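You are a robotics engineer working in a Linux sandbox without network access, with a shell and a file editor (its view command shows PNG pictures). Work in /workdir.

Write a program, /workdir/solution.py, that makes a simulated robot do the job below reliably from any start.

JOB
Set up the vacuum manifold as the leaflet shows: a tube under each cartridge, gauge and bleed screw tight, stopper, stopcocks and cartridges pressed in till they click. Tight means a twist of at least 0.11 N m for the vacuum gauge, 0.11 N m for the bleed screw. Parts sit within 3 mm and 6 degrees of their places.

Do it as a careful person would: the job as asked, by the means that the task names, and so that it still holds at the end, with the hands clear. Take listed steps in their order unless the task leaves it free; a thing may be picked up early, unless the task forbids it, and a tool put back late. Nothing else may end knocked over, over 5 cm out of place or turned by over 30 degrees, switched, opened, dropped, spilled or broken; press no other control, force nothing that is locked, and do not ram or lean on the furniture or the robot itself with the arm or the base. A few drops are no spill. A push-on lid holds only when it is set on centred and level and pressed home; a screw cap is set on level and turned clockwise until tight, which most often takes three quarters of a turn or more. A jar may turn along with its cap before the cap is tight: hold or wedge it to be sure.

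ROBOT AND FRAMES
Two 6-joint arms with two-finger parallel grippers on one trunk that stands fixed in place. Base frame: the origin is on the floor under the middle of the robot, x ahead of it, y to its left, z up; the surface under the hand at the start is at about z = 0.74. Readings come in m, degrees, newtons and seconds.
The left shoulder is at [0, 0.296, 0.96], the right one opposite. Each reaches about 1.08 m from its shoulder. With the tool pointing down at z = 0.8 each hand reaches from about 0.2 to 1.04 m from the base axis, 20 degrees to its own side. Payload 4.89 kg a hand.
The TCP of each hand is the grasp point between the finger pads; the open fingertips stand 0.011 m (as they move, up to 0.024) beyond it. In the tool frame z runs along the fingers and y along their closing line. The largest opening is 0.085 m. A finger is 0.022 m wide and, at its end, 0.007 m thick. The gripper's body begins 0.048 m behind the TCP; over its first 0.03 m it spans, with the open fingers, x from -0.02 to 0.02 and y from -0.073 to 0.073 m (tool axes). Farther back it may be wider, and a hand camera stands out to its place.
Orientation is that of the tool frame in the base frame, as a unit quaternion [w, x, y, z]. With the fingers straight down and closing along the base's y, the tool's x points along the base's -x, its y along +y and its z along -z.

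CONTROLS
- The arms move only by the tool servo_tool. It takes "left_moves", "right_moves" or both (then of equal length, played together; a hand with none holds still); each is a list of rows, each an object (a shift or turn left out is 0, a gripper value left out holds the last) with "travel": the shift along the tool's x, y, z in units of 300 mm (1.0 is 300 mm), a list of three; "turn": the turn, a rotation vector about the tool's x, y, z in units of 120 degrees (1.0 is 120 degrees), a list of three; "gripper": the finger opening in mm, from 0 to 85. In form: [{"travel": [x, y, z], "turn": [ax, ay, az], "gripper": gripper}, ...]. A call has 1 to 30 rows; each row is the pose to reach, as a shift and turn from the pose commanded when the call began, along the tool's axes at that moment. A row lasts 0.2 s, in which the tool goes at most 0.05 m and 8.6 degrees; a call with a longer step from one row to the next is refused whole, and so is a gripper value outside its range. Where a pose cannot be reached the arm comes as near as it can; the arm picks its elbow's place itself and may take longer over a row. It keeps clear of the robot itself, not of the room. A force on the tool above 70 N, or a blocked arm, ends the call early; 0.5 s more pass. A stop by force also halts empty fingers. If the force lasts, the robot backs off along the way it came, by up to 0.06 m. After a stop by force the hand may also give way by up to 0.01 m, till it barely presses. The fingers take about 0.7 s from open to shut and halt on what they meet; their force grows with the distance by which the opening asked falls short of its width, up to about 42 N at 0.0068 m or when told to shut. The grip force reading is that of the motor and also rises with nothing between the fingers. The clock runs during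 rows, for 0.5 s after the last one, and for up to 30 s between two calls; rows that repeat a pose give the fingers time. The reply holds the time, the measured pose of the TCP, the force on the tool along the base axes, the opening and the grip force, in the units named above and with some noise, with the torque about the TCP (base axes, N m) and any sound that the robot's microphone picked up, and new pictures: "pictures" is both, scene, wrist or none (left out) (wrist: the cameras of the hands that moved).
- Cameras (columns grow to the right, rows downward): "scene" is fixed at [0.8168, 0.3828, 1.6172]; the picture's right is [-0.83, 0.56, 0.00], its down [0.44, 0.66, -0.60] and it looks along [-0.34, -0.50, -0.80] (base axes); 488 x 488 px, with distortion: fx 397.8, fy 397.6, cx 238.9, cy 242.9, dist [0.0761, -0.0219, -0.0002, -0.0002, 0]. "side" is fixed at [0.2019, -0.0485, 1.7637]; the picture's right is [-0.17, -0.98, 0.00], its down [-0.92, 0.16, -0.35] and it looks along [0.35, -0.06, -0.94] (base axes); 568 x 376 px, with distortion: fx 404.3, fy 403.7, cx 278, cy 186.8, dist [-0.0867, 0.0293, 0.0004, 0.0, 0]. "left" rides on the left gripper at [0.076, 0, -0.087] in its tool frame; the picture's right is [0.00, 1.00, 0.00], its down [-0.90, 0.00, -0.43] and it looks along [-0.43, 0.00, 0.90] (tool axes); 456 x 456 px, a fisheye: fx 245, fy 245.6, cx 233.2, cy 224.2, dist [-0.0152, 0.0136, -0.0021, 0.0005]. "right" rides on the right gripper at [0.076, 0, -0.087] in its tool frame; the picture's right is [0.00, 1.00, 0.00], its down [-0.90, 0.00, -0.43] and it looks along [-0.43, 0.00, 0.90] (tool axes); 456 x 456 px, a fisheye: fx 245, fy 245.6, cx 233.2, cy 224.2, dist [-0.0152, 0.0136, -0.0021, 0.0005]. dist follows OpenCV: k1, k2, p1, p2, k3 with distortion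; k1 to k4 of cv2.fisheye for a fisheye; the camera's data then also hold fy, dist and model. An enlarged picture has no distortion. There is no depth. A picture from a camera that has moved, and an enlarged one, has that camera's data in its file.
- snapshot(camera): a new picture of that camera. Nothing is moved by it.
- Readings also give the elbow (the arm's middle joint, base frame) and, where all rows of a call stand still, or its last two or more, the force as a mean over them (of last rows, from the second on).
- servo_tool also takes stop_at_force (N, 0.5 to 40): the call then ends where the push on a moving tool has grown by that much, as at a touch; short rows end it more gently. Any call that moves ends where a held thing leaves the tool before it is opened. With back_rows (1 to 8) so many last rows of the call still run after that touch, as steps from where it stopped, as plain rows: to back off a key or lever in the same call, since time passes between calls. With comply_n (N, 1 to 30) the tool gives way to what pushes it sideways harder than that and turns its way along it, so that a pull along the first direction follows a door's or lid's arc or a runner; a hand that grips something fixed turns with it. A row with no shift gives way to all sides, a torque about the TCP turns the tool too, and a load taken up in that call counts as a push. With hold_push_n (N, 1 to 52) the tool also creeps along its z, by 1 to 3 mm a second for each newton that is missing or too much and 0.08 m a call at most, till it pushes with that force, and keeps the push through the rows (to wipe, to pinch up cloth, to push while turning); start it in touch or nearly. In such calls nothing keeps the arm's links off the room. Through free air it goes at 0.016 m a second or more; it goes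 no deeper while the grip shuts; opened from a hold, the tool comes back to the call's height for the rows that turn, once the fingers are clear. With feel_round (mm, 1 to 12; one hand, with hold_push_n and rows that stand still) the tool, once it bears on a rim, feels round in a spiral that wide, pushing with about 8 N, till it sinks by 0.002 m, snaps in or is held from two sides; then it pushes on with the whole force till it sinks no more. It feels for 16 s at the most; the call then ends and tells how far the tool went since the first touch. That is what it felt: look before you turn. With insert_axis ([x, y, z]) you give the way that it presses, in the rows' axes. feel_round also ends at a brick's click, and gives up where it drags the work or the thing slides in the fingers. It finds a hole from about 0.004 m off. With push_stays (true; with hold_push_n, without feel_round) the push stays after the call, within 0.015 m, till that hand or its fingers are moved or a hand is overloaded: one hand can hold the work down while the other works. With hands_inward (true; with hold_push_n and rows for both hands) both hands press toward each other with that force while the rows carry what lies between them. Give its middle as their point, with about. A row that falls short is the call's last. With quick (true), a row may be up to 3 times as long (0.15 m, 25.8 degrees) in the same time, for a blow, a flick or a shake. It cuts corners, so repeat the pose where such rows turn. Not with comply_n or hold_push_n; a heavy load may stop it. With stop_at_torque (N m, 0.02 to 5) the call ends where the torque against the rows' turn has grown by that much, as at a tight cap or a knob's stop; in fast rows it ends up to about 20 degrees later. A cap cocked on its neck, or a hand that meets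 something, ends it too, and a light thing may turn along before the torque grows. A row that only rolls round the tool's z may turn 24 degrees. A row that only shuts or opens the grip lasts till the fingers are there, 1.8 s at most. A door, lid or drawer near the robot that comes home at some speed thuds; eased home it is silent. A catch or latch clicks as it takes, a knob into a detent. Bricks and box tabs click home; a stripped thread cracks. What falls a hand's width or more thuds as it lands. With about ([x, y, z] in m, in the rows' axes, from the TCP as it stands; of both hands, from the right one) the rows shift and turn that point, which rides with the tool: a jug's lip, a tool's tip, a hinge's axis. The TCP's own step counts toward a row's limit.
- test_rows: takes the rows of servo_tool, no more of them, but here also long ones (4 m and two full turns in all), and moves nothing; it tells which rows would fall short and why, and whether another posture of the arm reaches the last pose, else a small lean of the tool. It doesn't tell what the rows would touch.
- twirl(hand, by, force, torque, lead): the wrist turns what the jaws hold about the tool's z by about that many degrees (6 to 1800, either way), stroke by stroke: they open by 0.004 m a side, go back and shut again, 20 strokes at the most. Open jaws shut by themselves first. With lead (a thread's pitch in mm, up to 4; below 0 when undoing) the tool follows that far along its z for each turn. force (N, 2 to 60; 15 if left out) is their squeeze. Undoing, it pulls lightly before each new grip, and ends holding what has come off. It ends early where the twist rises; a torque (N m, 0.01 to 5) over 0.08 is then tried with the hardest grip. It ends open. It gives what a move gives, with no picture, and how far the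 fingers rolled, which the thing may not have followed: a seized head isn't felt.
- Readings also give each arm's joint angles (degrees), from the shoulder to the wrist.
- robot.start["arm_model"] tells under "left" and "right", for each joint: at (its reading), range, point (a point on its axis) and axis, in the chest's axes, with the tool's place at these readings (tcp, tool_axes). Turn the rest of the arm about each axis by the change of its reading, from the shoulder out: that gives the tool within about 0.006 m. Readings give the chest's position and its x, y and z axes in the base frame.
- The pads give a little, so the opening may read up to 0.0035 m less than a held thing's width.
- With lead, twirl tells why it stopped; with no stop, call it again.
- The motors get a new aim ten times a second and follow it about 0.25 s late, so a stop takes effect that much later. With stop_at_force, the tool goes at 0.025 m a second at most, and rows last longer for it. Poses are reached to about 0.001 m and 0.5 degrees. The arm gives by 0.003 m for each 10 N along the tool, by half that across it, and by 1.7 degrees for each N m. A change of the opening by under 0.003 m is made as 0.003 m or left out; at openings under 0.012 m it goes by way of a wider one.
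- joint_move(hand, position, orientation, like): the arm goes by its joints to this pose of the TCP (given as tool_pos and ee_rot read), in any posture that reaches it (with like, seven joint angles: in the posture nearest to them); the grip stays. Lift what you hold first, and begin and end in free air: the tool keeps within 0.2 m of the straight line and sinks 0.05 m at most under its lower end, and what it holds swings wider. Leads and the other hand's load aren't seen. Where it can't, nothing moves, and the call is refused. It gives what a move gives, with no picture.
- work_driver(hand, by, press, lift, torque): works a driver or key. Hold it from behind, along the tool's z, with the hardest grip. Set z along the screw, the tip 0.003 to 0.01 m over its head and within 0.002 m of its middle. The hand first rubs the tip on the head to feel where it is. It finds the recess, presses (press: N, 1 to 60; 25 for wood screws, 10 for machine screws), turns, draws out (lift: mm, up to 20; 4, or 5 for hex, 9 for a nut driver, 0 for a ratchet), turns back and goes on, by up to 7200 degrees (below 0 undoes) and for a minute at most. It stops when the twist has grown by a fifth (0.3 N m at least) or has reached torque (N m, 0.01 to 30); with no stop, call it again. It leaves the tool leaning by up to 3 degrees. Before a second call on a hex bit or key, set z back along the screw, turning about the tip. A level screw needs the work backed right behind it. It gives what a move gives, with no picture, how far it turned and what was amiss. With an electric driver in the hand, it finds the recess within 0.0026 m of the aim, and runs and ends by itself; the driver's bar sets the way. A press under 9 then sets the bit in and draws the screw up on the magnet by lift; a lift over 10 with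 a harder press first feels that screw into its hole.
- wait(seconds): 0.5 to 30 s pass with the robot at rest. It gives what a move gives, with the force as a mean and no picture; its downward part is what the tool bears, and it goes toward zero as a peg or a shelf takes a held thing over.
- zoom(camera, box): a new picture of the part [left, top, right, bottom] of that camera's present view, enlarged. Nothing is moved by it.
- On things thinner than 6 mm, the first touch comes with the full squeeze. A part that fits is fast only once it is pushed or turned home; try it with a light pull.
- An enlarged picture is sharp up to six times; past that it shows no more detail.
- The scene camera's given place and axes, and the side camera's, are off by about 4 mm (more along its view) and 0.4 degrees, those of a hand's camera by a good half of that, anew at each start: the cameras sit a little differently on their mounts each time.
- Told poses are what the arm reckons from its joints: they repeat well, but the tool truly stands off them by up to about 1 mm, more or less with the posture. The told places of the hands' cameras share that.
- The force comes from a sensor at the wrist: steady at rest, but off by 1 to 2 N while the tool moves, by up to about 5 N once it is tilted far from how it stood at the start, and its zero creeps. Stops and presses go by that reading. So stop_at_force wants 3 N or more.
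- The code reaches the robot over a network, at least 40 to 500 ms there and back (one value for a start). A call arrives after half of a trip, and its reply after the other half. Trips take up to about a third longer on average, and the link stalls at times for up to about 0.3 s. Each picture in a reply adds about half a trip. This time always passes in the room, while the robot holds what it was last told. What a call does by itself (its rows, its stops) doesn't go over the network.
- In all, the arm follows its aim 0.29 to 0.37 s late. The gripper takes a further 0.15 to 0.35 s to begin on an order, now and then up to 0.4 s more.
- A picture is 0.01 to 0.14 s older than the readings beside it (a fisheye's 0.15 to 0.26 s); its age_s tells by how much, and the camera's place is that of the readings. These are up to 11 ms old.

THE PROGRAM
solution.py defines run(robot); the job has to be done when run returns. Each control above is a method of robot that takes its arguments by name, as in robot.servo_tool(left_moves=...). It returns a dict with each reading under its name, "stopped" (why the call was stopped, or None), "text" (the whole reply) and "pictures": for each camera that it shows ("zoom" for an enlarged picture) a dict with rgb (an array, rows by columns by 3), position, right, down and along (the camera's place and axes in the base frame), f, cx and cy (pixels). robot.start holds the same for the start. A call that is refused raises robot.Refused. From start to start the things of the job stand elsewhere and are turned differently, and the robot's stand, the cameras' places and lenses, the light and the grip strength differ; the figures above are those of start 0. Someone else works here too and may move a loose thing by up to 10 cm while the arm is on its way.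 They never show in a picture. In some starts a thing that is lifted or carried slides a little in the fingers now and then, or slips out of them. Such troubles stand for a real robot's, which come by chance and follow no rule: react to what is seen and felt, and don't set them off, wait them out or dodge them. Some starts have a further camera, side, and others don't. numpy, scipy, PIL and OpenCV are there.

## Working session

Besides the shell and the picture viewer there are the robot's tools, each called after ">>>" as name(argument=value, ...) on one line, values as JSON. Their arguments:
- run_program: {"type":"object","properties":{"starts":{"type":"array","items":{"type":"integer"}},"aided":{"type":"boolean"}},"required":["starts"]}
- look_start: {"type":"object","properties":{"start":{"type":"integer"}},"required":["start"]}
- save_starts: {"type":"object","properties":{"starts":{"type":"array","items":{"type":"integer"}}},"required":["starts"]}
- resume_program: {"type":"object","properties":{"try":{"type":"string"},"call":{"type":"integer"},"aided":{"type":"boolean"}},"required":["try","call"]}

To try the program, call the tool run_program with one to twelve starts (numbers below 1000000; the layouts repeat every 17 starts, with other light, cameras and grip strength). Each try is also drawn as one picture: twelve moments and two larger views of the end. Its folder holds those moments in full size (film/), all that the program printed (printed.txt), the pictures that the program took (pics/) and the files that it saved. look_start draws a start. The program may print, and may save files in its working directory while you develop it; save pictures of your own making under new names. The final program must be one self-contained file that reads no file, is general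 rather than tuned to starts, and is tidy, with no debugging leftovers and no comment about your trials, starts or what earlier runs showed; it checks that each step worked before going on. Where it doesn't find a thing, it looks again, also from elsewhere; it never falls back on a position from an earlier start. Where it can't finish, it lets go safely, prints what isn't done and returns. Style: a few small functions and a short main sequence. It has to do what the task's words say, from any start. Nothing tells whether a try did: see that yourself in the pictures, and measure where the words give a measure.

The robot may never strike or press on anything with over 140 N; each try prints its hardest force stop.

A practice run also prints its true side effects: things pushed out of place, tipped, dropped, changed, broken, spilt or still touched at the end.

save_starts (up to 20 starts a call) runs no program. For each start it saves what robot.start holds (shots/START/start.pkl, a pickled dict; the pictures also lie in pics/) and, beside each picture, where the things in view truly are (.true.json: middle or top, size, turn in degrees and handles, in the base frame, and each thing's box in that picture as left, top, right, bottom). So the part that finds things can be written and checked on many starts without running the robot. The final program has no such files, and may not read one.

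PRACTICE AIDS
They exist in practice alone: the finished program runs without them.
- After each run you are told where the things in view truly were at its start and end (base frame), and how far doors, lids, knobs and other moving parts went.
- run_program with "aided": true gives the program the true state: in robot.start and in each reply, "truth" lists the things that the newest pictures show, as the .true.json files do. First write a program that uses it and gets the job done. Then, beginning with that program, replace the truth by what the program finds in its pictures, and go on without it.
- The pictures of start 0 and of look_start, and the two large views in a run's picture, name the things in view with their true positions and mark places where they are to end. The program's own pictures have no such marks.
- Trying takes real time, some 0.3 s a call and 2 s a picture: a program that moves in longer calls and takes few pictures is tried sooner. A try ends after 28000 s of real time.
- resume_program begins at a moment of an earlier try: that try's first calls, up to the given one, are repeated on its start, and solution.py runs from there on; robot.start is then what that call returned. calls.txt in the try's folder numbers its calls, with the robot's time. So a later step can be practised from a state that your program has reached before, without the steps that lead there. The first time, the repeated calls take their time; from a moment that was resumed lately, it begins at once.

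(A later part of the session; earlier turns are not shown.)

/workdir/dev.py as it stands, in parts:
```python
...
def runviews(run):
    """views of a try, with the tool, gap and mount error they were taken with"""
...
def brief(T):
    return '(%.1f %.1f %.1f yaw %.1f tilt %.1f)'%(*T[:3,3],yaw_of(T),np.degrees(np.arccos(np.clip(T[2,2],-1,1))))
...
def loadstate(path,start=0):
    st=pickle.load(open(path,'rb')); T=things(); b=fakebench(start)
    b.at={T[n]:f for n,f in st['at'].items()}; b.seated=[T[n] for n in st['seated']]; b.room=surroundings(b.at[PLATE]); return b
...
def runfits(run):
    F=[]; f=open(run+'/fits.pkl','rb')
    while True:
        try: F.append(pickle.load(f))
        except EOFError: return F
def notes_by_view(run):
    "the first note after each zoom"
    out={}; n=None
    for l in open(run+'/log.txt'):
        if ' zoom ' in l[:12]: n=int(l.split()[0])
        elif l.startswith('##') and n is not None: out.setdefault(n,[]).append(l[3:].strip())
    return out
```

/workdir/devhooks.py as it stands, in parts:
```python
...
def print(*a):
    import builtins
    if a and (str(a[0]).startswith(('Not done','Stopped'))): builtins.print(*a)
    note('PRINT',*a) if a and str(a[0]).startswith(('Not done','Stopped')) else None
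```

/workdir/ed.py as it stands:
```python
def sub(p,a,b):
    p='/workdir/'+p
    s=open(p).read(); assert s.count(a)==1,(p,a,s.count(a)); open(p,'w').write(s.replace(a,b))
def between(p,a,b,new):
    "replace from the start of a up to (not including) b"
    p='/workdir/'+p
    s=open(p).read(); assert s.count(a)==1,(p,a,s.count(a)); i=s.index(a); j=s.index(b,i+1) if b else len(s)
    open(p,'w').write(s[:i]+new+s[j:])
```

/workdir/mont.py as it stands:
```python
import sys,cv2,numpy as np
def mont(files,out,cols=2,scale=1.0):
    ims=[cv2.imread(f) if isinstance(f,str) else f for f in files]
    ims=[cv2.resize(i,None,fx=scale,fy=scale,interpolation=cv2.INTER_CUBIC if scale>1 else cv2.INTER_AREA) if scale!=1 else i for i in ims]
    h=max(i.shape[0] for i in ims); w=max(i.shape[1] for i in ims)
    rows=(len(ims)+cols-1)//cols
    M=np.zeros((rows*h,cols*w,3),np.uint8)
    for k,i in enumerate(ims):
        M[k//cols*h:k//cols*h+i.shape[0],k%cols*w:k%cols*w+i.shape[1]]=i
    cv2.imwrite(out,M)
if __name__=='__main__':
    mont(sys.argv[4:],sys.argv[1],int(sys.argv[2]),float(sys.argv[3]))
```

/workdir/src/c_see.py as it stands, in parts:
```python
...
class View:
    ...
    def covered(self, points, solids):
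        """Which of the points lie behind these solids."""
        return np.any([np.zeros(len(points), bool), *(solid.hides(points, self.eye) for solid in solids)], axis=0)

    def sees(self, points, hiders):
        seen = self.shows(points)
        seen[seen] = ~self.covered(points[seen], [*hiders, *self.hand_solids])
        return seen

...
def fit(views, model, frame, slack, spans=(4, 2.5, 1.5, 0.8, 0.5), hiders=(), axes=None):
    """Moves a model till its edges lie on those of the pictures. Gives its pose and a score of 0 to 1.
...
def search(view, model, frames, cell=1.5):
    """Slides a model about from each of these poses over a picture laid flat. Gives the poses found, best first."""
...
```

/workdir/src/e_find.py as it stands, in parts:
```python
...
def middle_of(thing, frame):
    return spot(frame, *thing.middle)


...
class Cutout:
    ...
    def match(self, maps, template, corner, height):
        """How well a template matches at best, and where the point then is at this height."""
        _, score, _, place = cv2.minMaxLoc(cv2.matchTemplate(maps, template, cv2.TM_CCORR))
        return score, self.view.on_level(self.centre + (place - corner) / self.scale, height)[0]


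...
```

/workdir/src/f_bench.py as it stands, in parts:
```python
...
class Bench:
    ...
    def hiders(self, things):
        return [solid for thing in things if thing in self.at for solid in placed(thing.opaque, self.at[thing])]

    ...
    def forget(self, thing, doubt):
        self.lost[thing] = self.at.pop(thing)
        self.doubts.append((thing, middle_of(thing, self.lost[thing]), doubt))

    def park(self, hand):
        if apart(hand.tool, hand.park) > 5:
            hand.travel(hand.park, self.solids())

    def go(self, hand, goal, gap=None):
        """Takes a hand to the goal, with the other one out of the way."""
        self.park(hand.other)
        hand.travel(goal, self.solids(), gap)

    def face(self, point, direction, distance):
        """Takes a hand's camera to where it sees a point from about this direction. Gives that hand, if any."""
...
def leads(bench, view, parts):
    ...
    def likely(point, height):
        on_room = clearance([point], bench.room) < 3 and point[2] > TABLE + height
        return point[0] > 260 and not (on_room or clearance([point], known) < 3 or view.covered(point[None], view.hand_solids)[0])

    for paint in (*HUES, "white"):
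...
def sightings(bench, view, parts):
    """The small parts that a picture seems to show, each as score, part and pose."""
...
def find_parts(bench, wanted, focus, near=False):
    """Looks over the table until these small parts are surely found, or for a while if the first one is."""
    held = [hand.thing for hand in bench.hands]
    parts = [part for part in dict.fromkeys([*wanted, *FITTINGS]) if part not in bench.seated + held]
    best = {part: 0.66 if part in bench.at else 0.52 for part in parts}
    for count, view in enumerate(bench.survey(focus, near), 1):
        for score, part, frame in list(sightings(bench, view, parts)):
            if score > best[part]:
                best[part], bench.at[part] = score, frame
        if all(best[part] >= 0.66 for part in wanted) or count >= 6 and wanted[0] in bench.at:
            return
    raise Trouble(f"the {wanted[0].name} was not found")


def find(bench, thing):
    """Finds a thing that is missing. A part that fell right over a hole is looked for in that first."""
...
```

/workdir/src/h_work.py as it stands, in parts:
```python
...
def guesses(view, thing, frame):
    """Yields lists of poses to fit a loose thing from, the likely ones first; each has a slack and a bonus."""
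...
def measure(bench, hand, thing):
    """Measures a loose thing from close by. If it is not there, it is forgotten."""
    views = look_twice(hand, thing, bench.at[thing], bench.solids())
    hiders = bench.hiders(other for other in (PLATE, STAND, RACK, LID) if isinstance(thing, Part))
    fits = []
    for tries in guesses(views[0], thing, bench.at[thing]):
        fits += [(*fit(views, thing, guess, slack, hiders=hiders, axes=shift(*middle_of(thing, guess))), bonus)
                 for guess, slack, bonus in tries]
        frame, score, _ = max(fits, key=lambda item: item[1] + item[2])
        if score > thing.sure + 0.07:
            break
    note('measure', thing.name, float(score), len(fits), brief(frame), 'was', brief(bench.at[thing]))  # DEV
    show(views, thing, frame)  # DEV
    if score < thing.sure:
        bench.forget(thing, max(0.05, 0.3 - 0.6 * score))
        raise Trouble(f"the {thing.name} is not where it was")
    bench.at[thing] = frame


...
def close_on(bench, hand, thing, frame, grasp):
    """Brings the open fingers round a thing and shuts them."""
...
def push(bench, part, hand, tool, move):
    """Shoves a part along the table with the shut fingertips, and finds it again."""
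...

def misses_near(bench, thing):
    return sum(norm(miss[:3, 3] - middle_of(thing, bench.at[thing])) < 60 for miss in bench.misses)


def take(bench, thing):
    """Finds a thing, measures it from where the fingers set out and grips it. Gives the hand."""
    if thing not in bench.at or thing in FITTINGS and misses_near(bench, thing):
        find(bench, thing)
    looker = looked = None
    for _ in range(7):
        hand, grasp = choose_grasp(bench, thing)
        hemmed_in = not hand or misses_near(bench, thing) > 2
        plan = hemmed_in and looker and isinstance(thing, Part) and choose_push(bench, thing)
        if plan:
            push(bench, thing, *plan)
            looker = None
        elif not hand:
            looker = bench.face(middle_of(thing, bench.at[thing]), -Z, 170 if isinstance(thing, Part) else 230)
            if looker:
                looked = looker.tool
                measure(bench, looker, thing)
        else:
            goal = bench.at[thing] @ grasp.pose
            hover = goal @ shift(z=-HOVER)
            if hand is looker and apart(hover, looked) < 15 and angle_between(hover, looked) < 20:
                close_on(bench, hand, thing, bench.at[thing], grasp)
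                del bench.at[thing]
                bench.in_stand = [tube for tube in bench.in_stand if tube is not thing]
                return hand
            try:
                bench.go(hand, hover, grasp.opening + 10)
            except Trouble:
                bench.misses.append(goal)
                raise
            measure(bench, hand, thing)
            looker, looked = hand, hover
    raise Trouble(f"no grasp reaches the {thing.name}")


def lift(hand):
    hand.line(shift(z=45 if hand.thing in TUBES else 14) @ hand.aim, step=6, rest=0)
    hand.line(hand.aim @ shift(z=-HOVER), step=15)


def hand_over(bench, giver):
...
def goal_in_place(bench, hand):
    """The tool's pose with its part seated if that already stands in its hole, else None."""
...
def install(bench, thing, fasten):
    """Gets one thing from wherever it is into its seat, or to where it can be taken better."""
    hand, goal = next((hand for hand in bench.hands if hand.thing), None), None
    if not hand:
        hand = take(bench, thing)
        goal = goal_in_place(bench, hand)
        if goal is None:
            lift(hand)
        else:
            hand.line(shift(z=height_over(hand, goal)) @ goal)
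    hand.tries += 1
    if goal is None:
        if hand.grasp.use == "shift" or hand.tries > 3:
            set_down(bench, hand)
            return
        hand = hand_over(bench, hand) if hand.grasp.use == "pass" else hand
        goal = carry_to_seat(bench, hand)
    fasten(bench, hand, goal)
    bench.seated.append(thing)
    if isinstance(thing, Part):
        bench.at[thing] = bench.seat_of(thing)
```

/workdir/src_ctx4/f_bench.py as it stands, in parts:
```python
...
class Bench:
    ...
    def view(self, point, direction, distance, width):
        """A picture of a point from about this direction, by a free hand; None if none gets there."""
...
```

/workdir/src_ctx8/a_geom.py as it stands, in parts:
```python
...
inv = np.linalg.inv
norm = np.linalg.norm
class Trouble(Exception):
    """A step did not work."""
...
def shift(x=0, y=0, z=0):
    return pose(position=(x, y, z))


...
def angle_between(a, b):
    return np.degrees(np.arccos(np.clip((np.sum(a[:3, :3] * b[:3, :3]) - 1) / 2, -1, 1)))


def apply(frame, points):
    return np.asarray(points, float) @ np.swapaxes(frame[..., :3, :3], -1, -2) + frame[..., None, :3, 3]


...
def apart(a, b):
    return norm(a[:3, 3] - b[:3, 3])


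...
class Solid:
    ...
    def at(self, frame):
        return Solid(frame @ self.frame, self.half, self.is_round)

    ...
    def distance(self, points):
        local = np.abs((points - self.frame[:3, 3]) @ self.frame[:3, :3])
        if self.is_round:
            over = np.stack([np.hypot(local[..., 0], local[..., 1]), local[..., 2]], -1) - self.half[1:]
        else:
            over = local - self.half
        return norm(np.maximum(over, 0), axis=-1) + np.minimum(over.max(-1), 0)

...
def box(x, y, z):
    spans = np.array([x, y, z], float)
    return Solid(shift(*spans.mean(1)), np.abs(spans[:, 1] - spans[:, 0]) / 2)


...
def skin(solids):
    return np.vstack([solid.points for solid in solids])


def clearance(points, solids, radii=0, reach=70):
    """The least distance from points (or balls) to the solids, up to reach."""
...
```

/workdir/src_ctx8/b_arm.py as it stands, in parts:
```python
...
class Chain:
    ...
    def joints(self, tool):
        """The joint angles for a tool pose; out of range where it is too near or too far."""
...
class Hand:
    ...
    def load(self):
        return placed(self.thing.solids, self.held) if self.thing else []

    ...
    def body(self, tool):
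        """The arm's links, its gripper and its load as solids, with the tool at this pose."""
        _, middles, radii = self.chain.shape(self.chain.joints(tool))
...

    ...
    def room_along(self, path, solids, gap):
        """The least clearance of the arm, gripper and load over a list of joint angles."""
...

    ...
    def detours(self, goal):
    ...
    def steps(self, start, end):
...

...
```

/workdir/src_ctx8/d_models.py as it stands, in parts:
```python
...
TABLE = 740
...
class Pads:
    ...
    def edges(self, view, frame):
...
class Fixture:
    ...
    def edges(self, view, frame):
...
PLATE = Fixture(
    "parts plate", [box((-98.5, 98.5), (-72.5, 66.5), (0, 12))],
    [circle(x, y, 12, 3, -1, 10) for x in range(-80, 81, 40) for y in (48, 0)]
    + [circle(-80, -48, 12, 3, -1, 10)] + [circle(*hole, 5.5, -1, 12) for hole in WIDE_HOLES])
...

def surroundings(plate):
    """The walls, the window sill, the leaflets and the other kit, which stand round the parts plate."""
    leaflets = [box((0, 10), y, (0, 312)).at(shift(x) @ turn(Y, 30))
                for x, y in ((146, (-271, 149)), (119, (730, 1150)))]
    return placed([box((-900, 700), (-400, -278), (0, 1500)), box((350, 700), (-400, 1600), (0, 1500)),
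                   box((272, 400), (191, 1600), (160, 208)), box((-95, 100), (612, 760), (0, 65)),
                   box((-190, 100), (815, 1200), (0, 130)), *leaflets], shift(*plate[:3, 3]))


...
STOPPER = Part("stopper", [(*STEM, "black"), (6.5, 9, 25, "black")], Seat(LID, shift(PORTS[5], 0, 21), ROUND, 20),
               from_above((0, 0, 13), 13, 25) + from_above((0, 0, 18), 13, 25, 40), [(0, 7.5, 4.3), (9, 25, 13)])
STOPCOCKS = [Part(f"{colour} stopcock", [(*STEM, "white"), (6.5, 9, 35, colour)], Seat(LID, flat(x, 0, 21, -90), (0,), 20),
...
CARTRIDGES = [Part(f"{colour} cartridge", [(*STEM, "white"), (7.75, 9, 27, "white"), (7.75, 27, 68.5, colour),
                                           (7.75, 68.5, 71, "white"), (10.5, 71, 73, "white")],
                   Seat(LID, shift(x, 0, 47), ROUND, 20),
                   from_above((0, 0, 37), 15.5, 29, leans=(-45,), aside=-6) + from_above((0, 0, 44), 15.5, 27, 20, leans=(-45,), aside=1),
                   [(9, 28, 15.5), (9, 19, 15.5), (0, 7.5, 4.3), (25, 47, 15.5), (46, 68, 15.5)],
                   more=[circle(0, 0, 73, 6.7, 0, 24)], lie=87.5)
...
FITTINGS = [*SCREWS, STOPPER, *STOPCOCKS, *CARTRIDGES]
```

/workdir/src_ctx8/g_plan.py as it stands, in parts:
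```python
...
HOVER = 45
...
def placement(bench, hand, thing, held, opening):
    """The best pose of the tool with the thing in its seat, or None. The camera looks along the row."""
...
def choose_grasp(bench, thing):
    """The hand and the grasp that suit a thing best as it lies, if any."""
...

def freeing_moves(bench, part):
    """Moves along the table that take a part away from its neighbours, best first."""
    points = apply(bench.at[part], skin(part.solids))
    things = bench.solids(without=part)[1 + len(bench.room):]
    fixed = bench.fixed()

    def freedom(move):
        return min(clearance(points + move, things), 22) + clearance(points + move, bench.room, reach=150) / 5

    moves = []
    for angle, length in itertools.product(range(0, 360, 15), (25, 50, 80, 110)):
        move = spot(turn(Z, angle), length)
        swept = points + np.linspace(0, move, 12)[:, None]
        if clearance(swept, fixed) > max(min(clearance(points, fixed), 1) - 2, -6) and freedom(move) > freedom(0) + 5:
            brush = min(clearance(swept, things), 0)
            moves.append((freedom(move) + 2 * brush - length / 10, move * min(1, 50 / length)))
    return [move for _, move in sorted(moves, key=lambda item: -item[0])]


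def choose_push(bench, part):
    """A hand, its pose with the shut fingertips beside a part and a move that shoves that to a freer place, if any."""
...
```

```bash
cd /workdir; cat t_share.py; N=1 ./lg 030_start36 "===== stopper" 90 170 | cut -c1-190
```

```text
from dev import *
import re,os
T=things(); out=[]
for run in sorted(glob.glob('runs/029_*')+glob.glob('runs/030_*')):
    V={v.n:v for v in runviews(run)}; N=notes_by_view(run)
    for r in runfits(run):
        l=(N.get(r['views'][-1]) or [''])[0]
        m=re.match(r'measure (.*?) ([0-9.]+) (\d+)',l)
        if not m: continue
        th=T[r['thing']]
        if not isinstance(th,Part): continue
        b=loadstate(run+'/state_%s.pkl'%th.name.replace(' ','_'))
        hid=b.hiders([PLATE,STAND,RACK,LID]); f=r['frame']
        sh=np.mean(np.concatenate([V[n].sees(apply(f,th.edges(V[n],f)[:,:3]),hid) for n in r['views']]))
        out.append((th.name.split()[0] if 'tube' in th.name else th.name.split()[-1],float(m[2]),sh,run[5:],r['views'][0]))
for k in sorted({o[0] for o in out}):
    o=sorted([x for x in out if x[0]==k],key=lambda x:x[2])
    print(k,len(o),'median share %.2f'%np.median([x[2] for x in o]),'score pct',np.percentile([x[1] for x in o],[0,5,20,50]),[(x[1],round(float(x[2]),2),x[3][-2:],x[4]) for x in o if x[2]<0.72][:45])
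## ===== stopper call 235 t 697.20
## plan stopper right seat w 13 less 0 room 42.19 (497.7 -70.1 790.2 137.1 155.1)
## measure stopper 0.27 43 (484.2 -91.6 757.1 -57.2 49.0) was (494.4 -54.8 756.4 -75.3 24.9)
## TROUBLE the stopper is not where it was
## plan stopper right shift w 13 less 0 room 3.44 (639.9 -186.9 879.4 108.3 142.1)
## measure stopper 0.29 43 (654.8 -174.4 851.8 -99.4 45.1) was (660.9 -178.7 850.4 -119.9 45.1)
## TROUBLE the stopper is not where it was
## measure stopper 0.62 4 (781.2 -443.6 747.6 159.3 90.0) was (779.8 -440.9 746.5 163.2 90.0)
## plan stopper right pass w 4.30 less 0 room 1.40 (782.7 -439.0 770.3 -17.7 160.9)
## measure stopper 0.61 4 (781.1 -443.9 746.8 159.3 90.0) was (781.2 -443.6 747.6 159.3 90.0)
## plan stopper right pass w 4.30 less 0 room 2.42 (781.3 -444.0 767.5 159.1 165.0)
## measure stopper 0.60 4 (779.8 -443.2 746.3 -13.2 90.0) was (781.1 -443.9 746.8 159.3 90.0)
## push stopper right (789.9 -438.8 767.3 90.0 180.0) [-50. 0. 0.]
## plan stopper right seat w 13 less 0 room 3.45 (726.0 -445.6 777.2 75.0 179.9)
## measure stopper 0.40 43 (728.2 -453.6 746.5 -145.4 90.0) was (726.0 -445.6 740.0 0.0 0.1)
## TROUBLE the stopper is not where it was
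## measure stopper 0.37 43 (708.6 -430.7 744.5 -139.6 90.0) was (707.0 -429.9 746.5 -130.2 90.0)
## TROUBLE the stopper is not where it was
## plan stopper right seat w 13 less 0 room 2.73 (725.2 -445.5 777.1 75.0 179.9)
## measure stopper 0.40 43 (725.0 -431.9 746.9 0.1 1.9) was (725.2 -445.6 739.9 0.0 0.1)
## TROUBLE the stopper is not where it was
## plan stopper right seat w 13 less 0 room 2.38 (532.6 -231.6 767.9 122.4 132.5)
## measure stopper 0.50 43 (525.8 -254.1 746.5 -113.4 90.0) was (515.3 -210.3 742.7 -57.6 47.5)
## plan stopper right pass w 4.30 less 0 room 17.67 (528.8 -252.3 765.1 -149.0 180.0)
## measure stopper 0.35 43 (568.7 -267.0 740.2 -0.0 0.0) was (525.8 -254.1 746.5 -113.4 90.0)
## TROUBLE the stopper is not where it was
## plan stopper right seat w 13 less 0 room 2.96 (712.0 -431.0 781.4 -150.9 165.6)
## measure stopper 0.44 43 (712.0 -436.0 743.0 46.3 7.0) was (703.6 -437.3 740.5 44.6 14.4)
## TROUBLE the stopper is not where it was
## plan stopper right pass w 4.30 less 0 room 3.66 (612.9 -203.6 872.3 -140.0 180.0)
## measure stopper 0.49 43 (617.4 -156.3 837.7 -0.0 0.0) was (615.6 -201.4 853.7 -135.5 90.0)
## plan stopper right seat w 13 less 0 room 6.71 (617.4 -156.4 875.0 -135.0 180.0)
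## measure stopper 0.44 43 (650.3 -158.3 844.1 23.7 90.0) was (617.4 -156.3 837.7 -0.0 0.0)
## TROUBLE the stopper is not where it was
## plan stopper right shift w 25 less 0 room 5.51 (887.9 -60.7 767.0 -69.8 168.0)
## measure stopper 0.34 43 (841.1 -38.6 746.5 -125.9 90.0) was (901.1 -60.4 746.7 -173.6 90.0)
## TROUBLE the stopper is not where it was
## TROUBLE no grasp reaches the stopper
## TROUBLE no grasp reaches the stopper
## TROUBLE no grasp reaches the stopper
## TROUBLE no grasp reaches the stopper
## TROUBLE no grasp reaches the stopper
## ===== red stopcock call 447 t 1494.10
## plan red stopcock right pass w 4.30 less 0 room 16.88 (893.0 -147.6 767.2 -119.9 168.0)
## measure red stopcock 0.66 4 (893.4 -151.6 746.3 -29.9 89.9) was (895.1 -152.9 746.5 -29.9 89.9)
## plan red stopcock right pass w 4.30 less 0 room 17.97 (891.3 -146.3 767.0 -119.9 168.0)
## offered red stopcock 0.79 0.79 d[-1.4 -0.6 -2.3 | -0.9 1.0 -0.1] gap 4.40
## carrier lid 0.92 (665.0 -90.6 830.5 -90.0 0.0) d[0.9 -0.9 -0.4 | -0.0 0.0 0.2] rivals 0.89 0.82
## held red stopcock 0.72 0.72 d[0.1 -0.0 0.3 | 0.0 0.1 0.2] gap 20.00
## touch red stopcock 1.71
## pressed red stopcock 18 0.41 True
## seated red stopcock 0.74 d[-0.3 -0.0 0.2 | 0.2 0.0 0.6]
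## ===== yellow stopcock call 480 t 1591.10
## plan yellow stopcock right pass w 4.30 less 0 room 34.27 (403.3 -178.5 765.0 -147.9 180.0)
## measure yellow stopcock 0.74 4 (400.2 -180.5 746.2 -58.9 88.6) was (400.3 -180.3 746.4 -57.9 90.0)
## plan yellow stopcock right pass w 4.30 less 0 room 33.71 (403.6 -178.4 765.7 -148.4 178.6)
## offered yellow stopcock 0.77 0.77 d[0.5 -0.2 -2.9 | -2.8 1.2 3.6] gap 4.40
## carrier lid 0.92 (665.5 -90.3 830.2 -90.0 0.0) d[-0.3 0.5 -0.3 | 0.0 0.0 -0.0] rivals 0.78 0.77
## held yellow stopcock 0.75 0.75 d[0.2 0.0 0.2 | 0.0 0.0 0.6] gap 20.00
## touch yellow stopcock 0.55
## pressed yellow stopcock 18 -0.75 True
## seated yellow stopcock 0.72 d[0.2 -0.0 0.2 | 0.2 0.1 0.1]
## ===== green stopcock call 513 t 1655.20
## plan green stopcock right pass w 4.30 less 0 room 19.76 (781.2 -459.2 767.1 -104.2 168.0)
## measure green stopcock 0.61 4 (784.9 -462.1 744.8 -20.8 89.8) was (784.6 -463.7 746.4 -14.2 90.0)
## plan green stopcock right pass w 4.30 less 0 room 15.89 (786.1 -458.7 763.5 -110.7 179.8)
## offered green stopcock 0.66 0.70 d[-0.5 -2.7 0.6 | -0.4 0.8 0.1] gap 4.40
## carrier lid 0.92 (665.5 -90.4 830.4 -90.0 0.0) d[0.0 -0.1 0.2 | -0.0 -0.0 -0.0] rivals 0.77 0.72
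## held green stopcock 0.75 0.75 d[0.1 -0.0 -0.5 | 0.0 0.1 0.4] gap 20.00
## touch green stopcock 8.89
## felt green stopcock 2.19 d[-0.5 2.0 -2.2 | 1.2 -0.1 -0.7]
## pressed green stopcock 18 0.59 True
## seated green stopcock 0.75 d[0.5 -0.7 0.6 | 0.3 0.1 0.8]
## ===== blue stopcock call 548 t 1731.40
## plan blue stopcock right shift w 35 less 0 room 34.82 (621.9 -540.9 766.8 150.4 140.0)
## measure blue stopcock 0.60 4 (621.3 -560.0 746.1 151.5 90.0) was (619.4 -559.7 746.7 150.3 90.1)
## plan blue stopcock right shift w 35 less 0 room 33.98 (623.4 -541.2 766.3 151.5 140.0)
## plan blue stopcock right pass w 4.30 less 0 room 58.75 (463.9 -51.7 765.1 61.5 180.0)
## measure blue stopcock 0.68 4 (467.7 -48.3 746.7 152.0 90.0) was (465.6 -48.7 746.5 151.5 90.0)
## plan blue stopcock right pass w 4.30 less 0 room 60.31 (466.1 -51.4 765.3 62.0 180.0)
## offered blue stopcock 0.72 0.72 d[0.5 0.1 -2.0 | -0.7 1.0 3.9] gap 4.40
## carrier lid 0.91 (664.9 -89.9 830.3 -90.0 0.0) d[-0.5 -0.5 -0.1 | -0.0 0.0 0.1] rivals 0.73 0.66
## held blue stopcock 0.74 0.74 d[-0.1 0.0 0.0 | 0.1 0.0 1.6] gap 20.00
## touch blue stopcock 6.67
## felt blue stopcock 0.87 d[-0.9 1.7 -0.9 | 1.3 0.7 -0.6]
## pressed blue stopcock 18 -0.73 True
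## seated blue stopcock 0.74 d[-0.0 -0.0 0.3 | 0.2 -0.0 0.2]
## ===== purple stopcock call 596 t 1835.80
## measure purple stopcock 0.68 4 (713.1 -446.6 746.3 40.7 89.9) was (712.1 -445.8 746.3 40.4 90.0)
## push purple stopcock right (754.8 -470.2 769.7 -120.0 160.0) [-48.3 12.94 0. ]
```

```bash
cd /workdir; awk '/^59[6-9] |^6[0-2][0-9] /||/^## push/' runs/030_start36/log.txt | cut -c1-230 | head -40; N=1 ./lg 030_start34 "===== purple stopcock" 50 170 | cut -c1-170
```

```text
## push stopper right (789.9 -438.8 767.3 yaw 90.0 tilt 180.0) [-50.   0.   0.]
596 zoom l f=958
597 1842.2s l servo moves=19 -> (401.2 340.3 1101.0 yaw 179.7 tilt 179.7) gap 32.0 F[0.6 0.3 0.9] T[0.   0.09 0.03]  
598 1846.0s r servo moves=15 -> (783.7 -423.0 822.9 yaw -150.1 tilt 176.1) gap 85.3 F[0.2 0.5 0.9] T[-0.07  0.03 -0.01]  
599 zoom r f=746
600 1847.8s r servo moves=5 -> (760.2 -379.1 838.1 yaw -150.1 tilt 176.1) gap 85.3 F[-0.1 -0.4 -0.5] T[ 0.05  0.01 -0.02]  
601 zoom r f=764
## push purple stopcock right (754.8 -470.2 769.7 yaw -120.0 tilt 160.0) [-48.3   12.94   0.  ]
602 1852.9s r servo moves=7 -> (763.2 -456.1 811.4 yaw -119.8 tilt 159.8) gap 0.0 F[-0.1  0.4  0.3] T[-0.02 -0.01  0.01]  
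603 1857.0s r servo moves=17 stop_at_force=5 -> (754.7 -469.4 768.8 yaw -119.8 tilt 159.8) gap 0.0 F[-1.1  0.4  0.4] T[-0.02 -0.15  0.04]  
604 1860.9s r servo moves=16 stop_at_force=7 -> (701.8 -455.6 769.3 yaw -119.8 tilt 159.8) gap 0.0 F[0.  0.  0.1] T[ 0.03  0.01 -0.01]  
605 1863.0s r servo moves=7 -> (708.9 -442.2 811.6 yaw -119.8 tilt 159.8) gap 0.0 F[-0.7  0.2  0.5] T[ 0.01 -0.11  0.01]  
606 1865.0s r servo moves=6 -> (705.9 -384.5 948.0 yaw -119.8 tilt 176.3) gap 85.3 F[ 0.5  0.9 -0.9] T[-0.12  0.09 -0.03]  
607 zoom r f=241
608 1871.3s r servo moves=5 -> (709.9 -391.5 824.6 yaw -119.8 tilt 176.3) gap 85.3 F[0.4 0.5 0.8] T[-0.06  0.07 -0.01]  
609 zoom r f=754
610 1873.1s r servo moves=5 -> (667.0 -366.1 839.4 yaw -119.8 tilt 176.3) gap 85.3 F[0.1 0.  0.2] T[ 0.    0.04 -0.03]  
611 zoom r f=767
## push purple stopcock right (701.0 -444.8 767.2 yaw -75.0 tilt 180.0) [-48.3  -12.94   0.  ]
612 1878.5s r servo moves=8 -> (700.7 -444.3 812.0 yaw -75.2 tilt 179.8) gap 0.0 F[-0.3  0.6  0.5] T[-0.09  0.   -0.03]  
613 1882.6s r servo moves=17 stop_at_force=5 -> (701.3 -444.4 766.9 yaw -75.2 tilt 179.8) gap 0.0 F[0.2 1.2 0.2] T[-0.17  0.07 -0.01]  
614 1885.5s r servo moves=16 stop_at_force=7 -> (662.0 -454.7 768.2 yaw -75.0 tilt 179.8) gap 0.0 F[0.8 0.6 0.6] T[-0.06  0.11 -0.03] stopped in row 12 (right hand): the force on the tool passed its limit at 70 N (the readings are
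615 1887.6s r servo moves=7 -> (662.6 -454.4 813.4 yaw -75.0 tilt 179.8) gap 0.0 F[-0.2  0.1 -0.1] T[-0.04  0.   -0.03]  stops so far: 1, the hardest at 70 N
616 1889.6s r servo moves=6 -> (601.9 -401.1 948.4 yaw -60.1 tilt 176.0) gap 85.3 F[-0.1  1.3  0.4] T[-0.2  -0.02 -0.03]  stops so far: 1, the hardest at 70 N
617 zoom r f=242
618 1894.2s r servo moves=6 -> (625.0 -450.1 809.7 yaw -41.9 tilt 179.5) gap 24.4 F[ 0.8  0.7 -0.1] T[-0.11  0.14 -0.01]  stops so far: 1, the hardest at 70 N
619 zoom r f=827
620 1896.0s r servo moves=5 -> (658.9 -412.9 824.5 yaw -41.9 tilt 179.5) gap 24.4 F[-0.1 -0.1  0.8] T[ 0.02  0.01 -0.03]  stops so far: 1, the hardest at 70 N
621 zoom r f=840
622 1898.7s r servo moves=5 -> (625.3 -449.8 810.1 yaw -41.6 tilt 179.7) gap 14.4 F[-0.2  1.1  0.2] T[-0.15  0.   -0.01]  stops so far: 1, the hardest at 70 N
623 1901.0s r servo moves=8 stop_at_force=8 -> (625.4 -449.7 772.9 yaw -41.6 tilt 179.7) gap 14.4 F[0.6 0.  0.1] T[ 0.    0.1  -0.02]  stops so far: 1, the hardest at 70 N
624 1903.1s r servo moves=7 stop_at_force=6 -> (625.0 -449.7 764.7 yaw -41.6 tilt 179.7) gap 14.4 F[0.4 1.  0.8] T[-0.14  0.05  0.  ]  stops so far: 1, the hardest at 70 N
625 1904.6s r servo moves=2 -> (625.0 -449.7 764.7 yaw -41.6 tilt 179.7) gap 4.4 F[0.1 1.3 0.7] T[-0.19  0.03  0.  ]  stops so far: 1, the hardest at 70 N
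626 1905.9s r servo moves=3 -> (624.8 -449.9 778.6 yaw -41.6 tilt 179.7) gap 4.4 F[ 0.   0.4 -0.3] T[-0.07  0.01 -0.03]  stops so far: 1, the hardest at 70 N
627 1907.8s r servo moves=6 -> (624.9 -449.7 823.9 yaw -41.6 tilt 179.7) gap 4.4 F[0.  0.2 0.1] T[-0.02  0.04 -0.02]  stops so far: 1, the hardest at 70 N
628 1914.1s r servo moves=19 -> (578.6 -206.3 885.8 yaw -179.3 tilt 153.1) gap 4.4 F[0.3 0.9 0.7] T[-0.16  0.06  0.01]  stops so far: 1, the hardest at 70 N
629 1918.4s r servo moves=18 -> (494.4 -68.5 839.7 yaw 90.0 tilt 134.8) gap 4.4 F[1.7 0.8 0.2] T[-0.11  0.19  0.17]  stops so far: 1, the hardest at 70 N
## ===== purple stopcock call 433 t 1061.60
## measure purple stopcock 0.66 4 (679.5 -232.5 747.1 0.3 90.0) was (679.6 -233.9 746.5 -1.4 90.0)
## push purple stopcock right (696.4 -232.8 769.5 60.0 140.0) [-21.65 12.5 0. ]
## measure purple stopcock 0.64 4 (668.2 -225.5 747.5 22.8 90.0) was (667.8 -225.1 746.3 22.6 90.0)
## push purple stopcock right (685.2 -209.4 768.5 -90.0 180.0) [-50. 0. 0.]
## measure purple stopcock 0.72 4 (631.7 -229.7 746.4 7.4 90.0) was (633.2 -229.8 746.3 7.1 90.0)
## push purple stopcock right (652.4 -218.5 767.4 -105.0 180.0) [-48.3 12.94 0. ]
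## measure purple stopcock 0.69 4 (616.1 -224.6 746.2 -0.4 89.3) was (617.3 -226.3 746.4 -0.5 89.9)
## TROUBLE no grasp reaches the purple stopcock
## plan purple stopcock right pass w 20 less 0 room 1.61 (618.7 -213.9 765.0 89.2 177.0)
## measure purple stopcock 0.62 4 (615.8 -225.0 746.0 -0.7 89.9) was (616.1 -224.6 746.2 -0.4 89.3)
## push purple stopcock right (639.4 -211.6 769.4 75.0 160.0) [-48.3 12.94 0. ]
## plan purple stopcock right pass w 4.30 less 0 room 1.84 (604.6 -225.4 764.9 -91.8 179.9)
## measure purple stopcock 0.63 4 (606.0 -224.3 746.1 -1.7 89.9) was (604.7 -221.9 746.3 -1.7 89.9)
## plan purple stopcock right pass w 20 less 0 room 1.26 (609.7 -213.4 764.7 88.3 179.9)
## measure purple stopcock 0.68 4 (605.4 -222.6 745.8 -1.5 87.9) was (606.0 -224.3 746.1 -1.7 89.9)
## push purple stopcock right (629.4 -209.2 769.8 75.0 160.0) [-48.3 12.94 0. ]
## measure purple stopcock 0.66 4 (576.2 -213.9 745.7 -20.6 90.0) was (575.1 -213.5 746.4 -20.9 90.0)
## push purple stopcock right (607.6 -209.7 769.0 75.0 160.0) [-43.3 25. 0. ]
## TROUBLE no grasp reaches the purple stopcock
## measure purple stopcock 0.65 4 (558.7 -204.0 746.1 -23.2 90.0) was (557.3 -204.0 746.5 -24.5 89.9)
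## push purple stopcock right (586.8 -197.7 769.4 60.0 160.0) [-43.3 25. 0. ]
## plan purple stopcock right pass w 4.30 less 0 room 3.31 (535.3 -193.6 766.9 56.3 168.0)
## measure purple stopcock 0.68 4 (541.6 -193.4 746.7 -35.0 90.0) was (540.9 -193.1 746.2 -33.7 89.9)
## plan purple stopcock right pass w 4.30 less 0 room 2.94 (536.0 -193.8 767.4 55.0 168.0)
## offered purple stopcock 0.76 0.76 d[1.2 1.1 -0.9 | 1.2 -0.1 -2.3] gap 4.40
## carrier lid 0.83 (617.2 -14.4 830.2 -91.8 0.0) d[-0.5 0.4 0.0 | -0.0 -0.0 -0.4] rivals 0.67 0.65
## held purple stopcock 0.70 0.70 d[0.4 0.0 -0.5 | 0.1 -0.0 0.4] gap 20.00
## touch purple stopcock 1.09
## pressed purple stopcock 18 -0.31 True
## seated purple stopcock 0.70 d[0.0 0.2 0.2 | 0.1 0.0 1.1]
## ===== red cartridge call 553 t 1412.00
## plan red cartridge right seat w 15.50 less 0 room 33.59 (451.6 -359.6 766.9 -103.6 138.9)
## measure red cartridge 0.68 4 (439.4 -417.6 747.5 77.8 86.1) was (437.6 -417.0 745.1 77.5 86.1)
## plan red cartridge right seat w 15.50 less 0 room 33.99 (453.2 -360.1 769.3 -103.3 138.9)
## carrier lid 0.86 (616.9 -14.7 829.6 -91.5 0.0) d[0.3 -0.3 -0.5 | -0.0 -0.0 0.3] rivals 0.74 0.78
## held red cartridge 0.56 0.56 d[0.2 0.0 -0.2 | 0.1 -0.0 0.0] gap 15.60
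## touch red cartridge 7.10
## pressed red cartridge 18 -0.30 True
## seated red cartridge 0.68 d[-0.3 -0.0 0.2 | 0.2 -0.0 0.0]
## ===== yellow cartridge call 574 t 1450.80
## plan yellow cartridge right pass w 15.50 less 0 room 20.53 (808.5 -114.1 768.4 -107.0 167.8)
## measure yellow cartridge 0.62 4 (803.1 -140.7 745.7 72.7 87.2) was (800.9 -138.8 747.9 72.7 87.2)
## plan yellow cartridge right pass w 15.50 less 0 room 20.23 (810.7 -115.9 766.2 -107.0 167.8)
## offered yellow cartridge 0.49 0.49 d[-1.4 4.3 -0.1 | 4.1 0.2 0.0] gap 15.60
## carrier lid 0.85 (616.9 -13.9 830.0 -91.5 0.0) d[-0.8 -0.1 0.3 | -0.0 -0.0 -0.1] rivals 0.73 0.72
## held yellow cartridge 0.41 0.41 d[0.3 -0.0 -0.2 | -0.0 -0.3 -0.0] gap 15.10
## touch yellow cartridge 8.40
## pressed yellow cartridge 18 8.30 False
## touch yellow cartridge 8.40
```

```bash
cd /workdir; cat > /tmp/e2.py <<'EOF'
from ed import *
sub('src/d_models.py','''def surroundings(plate):''','''# The stretch of table on which this kit's parts may lie, measured from the parts plate.
WORKTOP = box((-390, 338), (-270, 600), (-10, 200))


def surroundings(plate):''')
sub('src/f_bench.py','''        on_room = clearance([point], bench.room) < 3 and point[2] > TABLE + height
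        return point[0] > 260 and not (on_room or clearance([point], known) < 3 or view.covered(point[None], view.hand_solids)[0])
''','''        return not (WORKTOP.distance(point - bench.at[PLATE][:3, 3]) > 0 or clearance([point], known) < 3
                    or clearance([point], bench.room) < 3 and point[2] > TABLE + height
                    or view.covered(point[None], view.hand_solids)[0])
''')
sub('src/f_bench.py','''        for score, part, frame in list(sightings(bench, view, parts)):
''','''        sought = [part for part in parts if part is not STOPPER or part in wanted and best[part] <= 0.66]
        for score, part, frame in list(sightings(bench, view, sought)):
''')
sub('src/d_models.py','''[(0, 7.5, 4.3), (9, 25, 13)])''','''[(0, 7.5, 4.3), (9, 25, 13)], sure=0.5)''')
sub('src/h_work.py','''    fits = []
    for tries in guesses(views[0], thing, bench.at[thing]):
        fits += [(*fit(views, thing, guess, slack, hiders=hiders, axes=shift(*middle_of(thing, guess))), bonus)
                 for guess, slack, bonus in tries]
        frame, score, _ = max(fits, key=lambda item: item[1] + item[2])
''','''    fits = []
    for tries in guesses(views[0], thing, bench.at[thing]):
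        for guess, slack, bonus in tries:
            frame, score = fit(views, thing, guess, slack, hiders=hiders, axes=shift(*middle_of(thing, guess)))
            seen = np.concatenate([view.sees(apply(frame, thing.edges(view, frame)[:, :3]), hiders) for view in views])
            fits.append((frame, score * (min(1, seen.mean() / 0.7) if thing in FITTINGS else 1), bonus))
        frame, score, _ = max(fits, key=lambda item: item[1] + item[2])
''')
sub('src/g_plan.py','''def freeing_moves(bench, part):''','''def choose_neighbour(bench, part):
    """A loose part right beside this one that can be taken away, if any."""
    points = apply(bench.at[part], skin(part.solids))
    distances = {other: clearance(points, bench.hiders([other])) for other in FITTINGS
                 if other in bench.at and other is not part and other not in bench.seated}
    return next((other for other in sorted(distances, key=distances.get)
                 if distances[other] < 22 and not bench.misses_near(other) and choose_grasp(bench, other)[0]), None)


def freeing_moves(bench, part):''')
sub('src/f_bench.py','''    def park(self, hand):''','''    def misses_near(self, thing):
        return sum(norm(miss[:3, 3] - middle_of(thing, self.at[thing])) < 60 for miss in self.misses)

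    def park(self, hand):''')
between('src/h_work.py','def misses_near(bench, thing):','def lift(hand):','''def take(bench, thing):
    """Finds a thing, measures it from where the fingers set out and grips it. Gives the hand.

    If a part is hemmed in, a loose neighbour is taken in its stead; failing that, it is pushed free.
    """
    if thing not in bench.at or thing in FITTINGS and bench.misses_near(thing):
        find(bench, thing)
    looker = looked = None
    for _ in range(8):
        hand, grasp = choose_grasp(bench, thing)
        hemmed_in = (not hand or bench.misses_near(thing) > 2) and looker and isinstance(thing, Part)
        if hemmed_in and (neighbour := choose_neighbour(bench, thing)):
            thing, looker = neighbour, None
        elif hemmed_in and (plan := choose_push(bench, thing)):
            push(bench, thing, *plan)
            looker = None
        elif not hand:
            looker = bench.face(middle_of(thing, bench.at[thing]), -Z, 170 if isinstance(thing, Part) else 230)
            if not looker:
                break
            looked = looker.tool
            measure(bench, looker, thing)
        else:
            goal = bench.at[thing] @ grasp.pose
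            hover = goal @ shift(z=-HOVER)
            if hand is looker and apart(hover, looked) < 15 and angle_between(hover, looked) < 20:
                close_on(bench, hand, thing, bench.at[thing], grasp)
                del bench.at[thing]
                bench.in_stand = [tube for tube in bench.in_stand if tube is not thing]
                return hand
            try:
                bench.go(hand, hover, grasp.opening + 10)
            except Trouble:
                bench.misses.append(goal)
                raise
            measure(bench, hand, thing)
            looker, looked = hand, hover
    if isinstance(thing, Part):
        bench.forget(thing, 0.05)
    raise Trouble(f"no grasp reaches the {thing.name}")


''')
sub('src/h_work.py','''        goal = goal_in_place(bench, hand)
''','''        goal = goal_in_place(bench, hand) if hand.thing is thing else None
''')
sub('src/h_work.py','''        if hand.grasp.use == "shift" or hand.tries > 3:''','''        if hand.thing is not thing or hand.grasp.use == "shift" or hand.tries > 3:''')
EOF
python3 /tmp/e2.py; python3 --version; grep -n "misses_near" src/*.py
```

```text
Python 3.13.15
src/f_bench.py:47:    def misses_near(self, thing):
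src/g_plan.py:160:                 if distances[other] < 22 and not bench.misses_near(other) and choose_grasp(bench, other)[0]), None)
src/h_work.py:143:    if thing not in bench.at or thing in FITTINGS and bench.misses_near(thing):
src/h_work.py:148:        hemmed_in = (not hand or bench.misses_near(thing) > 2) and looker and isinstance(thing, Part)
```

```bash
cd /workdir; cat > /tmp/e3.py <<'EOF'
from ed import *
sub('src/g_plan.py','''not bench.misses_near(other) and''','''bench.misses_near(other) <= 2 and''')
sub('src/h_work.py','''            if not looker:
                break
''','''            if not looker:
                bench.forget(thing, 0.2)
                break
''')
sub('src/h_work.py','''    if isinstance(thing, Part):
        bench.forget(thing, 0.05)
''','')
EOF
python3 /tmp/e3.py
cat > t_reg2.py <<'EOF'
from dev import *
import re
for run in sys.argv[1:]:
    path='runs/'+run
    V=runviews(path); N=notes_by_view(path)
    st=pickle.load(open(path+'/state_rack.pkl','rb'))
    b=loadstate(path+'/state_rack.pkl')
    parts=[p for p in FITTINGS if p is not STOPPER]; b.at.pop(STOPPER,None)
    k=0
    for v in V:
        if v.n>st['n'] or k>1: break
        old=[l for l in N.get(v.n,[]) if l.startswith('sight') and re.search('stopc|cart|gauge|bleed',l)]
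        if not old: continue
        k+=1; t=time.time()
        new=[(p.name,s) for s,p,f in sightings(b,v,parts)]
        O={}
        for l in old:
            m=re.match(r'sight (.*?) (-?[0-9.]+) \(',l); O.setdefault(m[1],float(m[2]))
        Nw={}
        for n,s in new: Nw.setdefault(n,s)
        print(run,v.n,'%.0fs'%(time.time()-t),len(O),len(Nw),[(n,O.get(n),round(float(Nw.get(n,0)),2)) for n in {*O,*Nw} if abs(O.get(n,0)-Nw.get(n,0))>0.02])
EOF
python3 t_reg2.py 030_start22 030_start28 030_start33 030_start36 & python3 t_reg2.py 030_start23 030_start26 030_start32 030_start34; wait
```

```text
030_start23 20 11s 8 8 []
030_start23 22 13s 11 11 []
030_start26 20 9s 11 11 []
030_start26 22 10s 12 12 []
030_start32 22 7s 8 8 []
030_start32 24 10s 11 11 []
030_start34 20 11s 11 11 []
030_start34 22 10s 11 11 []
030_start22 20 12s 10 10 []
030_start22 22 12s 11 11 []
030_start28 36 11s 10 10 []
030_start28 38 11s 10 10 []
030_start33 22 12s 10 10 []
030_start33 24 11s 11 11 []
030_start36 22 10s 9 9 []
030_start36 24 9s 10 10 []
```

```bash
cd /workdir; ./tr 030 | cut -c1-260; grep -n -B12 -A3 "no free way" runs/030_start35/log.txt | cut -c1-200 | head -50
```

```text
S22 (L5): 
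S23 (L6): purple stopcock: ~ slipped@442 x2 | purple cartridge: ~ slipped@672 x2
S25 (L8): tube 1: ~ slipped@68 x2 | tube 5: ~ slipped@170 | stopper: ~ gone@310, right arm has no free way@321 x5, right arm fell short@338, right arm has no free way@343 x2, right arm fell short@351, right arm has no free way@356 x2, right arm fell short@364,
S26 (L9): 
S28 (L11): 
S31 (L14): red stopcock: ~ does not sit right@307
S32 (L15): 
S33 (L16): stopper: no grasp reaches ~@268 x4, ~ gone@364
S34 (L0): stopper: ~ slipped@225, fingers did not close on ~@237 | blue stopcock: ~ slipped@396, right arm was stopped on its way@397 | purple stopcock: no grasp reaches ~@470 x2
S35 (L1): red cartridge: left arm has no free way@442 x3
S36 (L2): stopper: ~ gone@239 x9, no grasp reaches ~@447 x5
S41 (L7): lid: ~ slipped@166 | red stopcock: ~ slipped@314 x2
684-433 1116.2s l servo moves=22 -> (459.2 -302.4 798.8 yaw 18.5 tilt 137.5) gap 36.8 F[-0.4  0.2  0.1] T[ 0.03 -0.07  0.  ]  
685-434 zoom l f=615
686-435 1118.0s l servo moves=5 -> (465.7 -353.8 809.9 yaw 18.3 tilt 137.5) gap 36.8 F[-0.6  0.1  0. ] T[ 0.04 -0.1   0.  ]  
687-436 zoom l f=638
688-## measure red cartridge 0.57 4 (544.5 -272.1 755.6 yaw 19.4 tilt 95.5) was (543.4 -274.6 746.4 yaw -161.3 tilt 87.4)
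689-## plan red cartridge left seat w 15.50 less 0 room 21.05 (486.5 -293.6 767.5 yaw 20.4 tilt 129.5)
690-437 1120.8s l servo moves=5 -> (454.4 -305.6 795.2 yaw 20.5 tilt 129.7) gap 26.7 F[-0.1 -0.5  0. ] T[ 0.1  -0.05  0.08]  
691-438 1123.1s l servo moves=8 stop_at_force=8 -> (481.2 -295.3 772.1 yaw 20.9 tilt 129.4) gap 26.7 F[-0.5 -0.7  0.1] T[ 0.11 -0.1   0.08]  
692-439 1125.0s l servo moves=6 stop_at_force=6 -> (486.5 -293.7 767.2 yaw 20.9 tilt 129.4) gap 26.7 F[-0.6 -0.6  0.6] T[ 0.08 -0.04  0.07]  
693-440 1126.5s l servo moves=2 -> (486.7 -293.0 767.1 yaw 20.3 tilt 129.1) gap 15.5 F[ 0.1 -0.4  0.4] T[0.07 0.   0.06]  
694-441 1127.8s l servo moves=3 -> (486.5 -293.8 781.1 yaw 20.3 tilt 129.1) gap 15.5 F[ 0.  -0.3 -0.2] T[ 0.09 -0.05  0.05]  
695-442 1129.8s l servo moves=6 -> (453.6 -305.4 809.7 yaw 20.3 tilt 129.1) gap 15.5 F[ 0.  -0.1 -0.4] T[ 0.07 -0.07  0.01]  
696:## TROUBLE the left arm has no free way
697:## TROUBLE the left arm has no free way
698:## TROUBLE the left arm has no free way
699-443 1163.8s l servo moves=17 -> (541.1 -72.4 850.5 yaw 118.2 tilt 157.2) gap 15.5 F[ 0.5 -0.7 -0.1] T[0.14 0.04 0.06]  
700-444 1168.0s l servo moves=17 -> (529.0 52.9 943.6 yaw -126.7 tilt 150.5) gap 15.5 F[ 1.4 -1.2  1.4] T[ 0.35  0.23 -0.05]  
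701-445 1171.9s l servo moves=16 -> (497.8 -2.1 807.7 yaw -69.7 tilt 134.9) gap 15.5 F[ 2.  -0.7  1.6] T[ 0.39  0.31 -0.13]  
```

```bash
cd /workdir; cat t_route.py; cat > t_tmp.py <<'EOF'
from dev import *
path='runs/030_start35'; b=loadstate(path+'/state_red_cartridge.pkl',35); F=[r for r in runfits(path) if r['thing']=='red cartridge']
th=CARTRIDGES[0]; b.at[th]=[r for r in F if r['views'][0]==434][0]['frame']
hand,grasp=choose_grasp(b,th); print(hand.name,grasp.use)
tool=b.at[th]@grasp.pose; hand.held=inv(grasp.pose); hand.thing=th; hand.grasp=grasp; hand.gap=15.5; del b.at[th]
hand.tool=hand.aim=shift(z=14)@tool@shift(z=-45); print(brief(hand.tool),hand.chain.joints(hand.tool))
goal=shift(z=20)@placement(b,hand,th,hand.held,grasp.opening); print(brief(goal),hand.chain.joints(goal))
solids=b.solids()+hand.other.body(hand.other.tool)
print('start',hand.room_along([hand.chain.joints(hand.tool)],solids,15.5),'end',hand.room_along([hand.chain.joints(goal)],solids,15.5))
start,end=hand.chain.joints(hand.tool),hand.chain.joints(goal)
res=[]
for k,stops in enumerate(hand.detours(goal)):
    if all(map(hand.chain.reaches, stops)):
        corners = [start, *map(hand.chain.joints, stops), end]
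        path = np.vstack([hand.steps(a, b) for a, b in zip(corners, corners[1:])])
        rooms=[hand.room_along([q],solids,15.5) for q in path]; i=int(np.argmin(rooms))
        res.append((round(min(rooms),1),k,i,len(path), round(hand.room_along(path,b.solids(),15.5),1)))
print(res[:14],sorted(res)[-5:],len(res))
EOF
python3 t_tmp.py
```

```text
from dev import *
def rec(run,n):
    f=open(run+'/views.pkl','rb')
    while True:
        r=pickle.load(f)
        if r['n']==n: return r
b=loadstate('runs/028_start12/state_purple_cartridge.pkl',12)
c=CARTRIDGES[4]
h=b.hands[0]; h.tool=h.aim=rec('runs/028_start12',662)['tool']; h.gap=29
h,g=choose_grasp(b,c)
goal=b.at[c]@g.pose@shift(z=-HOVER)
print(h.name,brief(goal),h.chain.joints(h.tool),h.chain.joints(goal),h.chain.reaches(goal))
S=b.solids()+h.other.body(h.other.tool)
print([h.room_along([h.chain.joints(t)],S,37) for t in (h.tool,goal)])
for k,stops in enumerate(h.detours(goal)):
    if k>22: break
    c=[h.chain.joints(t) for t in (h.tool,*stops,goal)]
    print([round(float(h.room_along(h.steps(a,b),S,37))) for a,b in zip(c,c[1:])], [h.chain.reaches(s) for s in stops])
print(h.route(h.park,S,37) is not None)
left seat
(449.6 -293.5 808.4 yaw 36.4 tilt 127.7) [ 64.73  59.11  72.35 153.7  138.68 -99.45]
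(627.5 30.5 957.6 yaw -104.9 tilt 135.0) [ 36.55  41.63  65.3   86.63 131.07 119.37]
start 29.24753369836384 end 10.999999999999456
[(np.float64(-5.1), 0, 8, 29, np.float64(-5.1)), (np.float64(-41.1), 1, 13, 33, np.float64(-5.1)), (np.float64(-5.1), 2, 8, 30, np.float64(-5.1)), (np.float64(-41.1), 3, 13, 34, np.float64(-5.1)), (np.float64(-45.5), 4, 14, 34, np.float64(-5.1)), (np.float64(-17.5), 5, 12, 31, np.float64(-5.1)), (np.float64(-50.5), 6, 16, 36, np.float64(-5.1)), (np.float64(-55.0), 7, 17, 36, np.float64(-5.1)), (np.float64(-35.7), 8, 11, 32, np.float64(-5.1)), (np.float64(-52.3), 9, 13, 39, np.float64(-5.1)), (np.float64(10.0), 10, 3, 38, np.float64(11.0)), (np.float64(10.0), 11, 3, 41, np.float64(11.0)), (np.float64(-29.0), 12, 6, 44, np.float64(11.0)), (np.float64(-29.0), 13, 6, 47, np.float64(11.0))] [(np.float64(-3.6), 29, 11, 37, np.float64(-3.6)), (np.float64(-3.5), 160, 11, 36, np.float64(-3.5)), (np.float64(-3.3), 159, 9, 35, np.float64(-3.3)), (np.float64(10.0), 10, 3, 38, np.float64(11.0)), (np.float64(10.0), 11, 3, 41, np.float64(11.0))] 162
```

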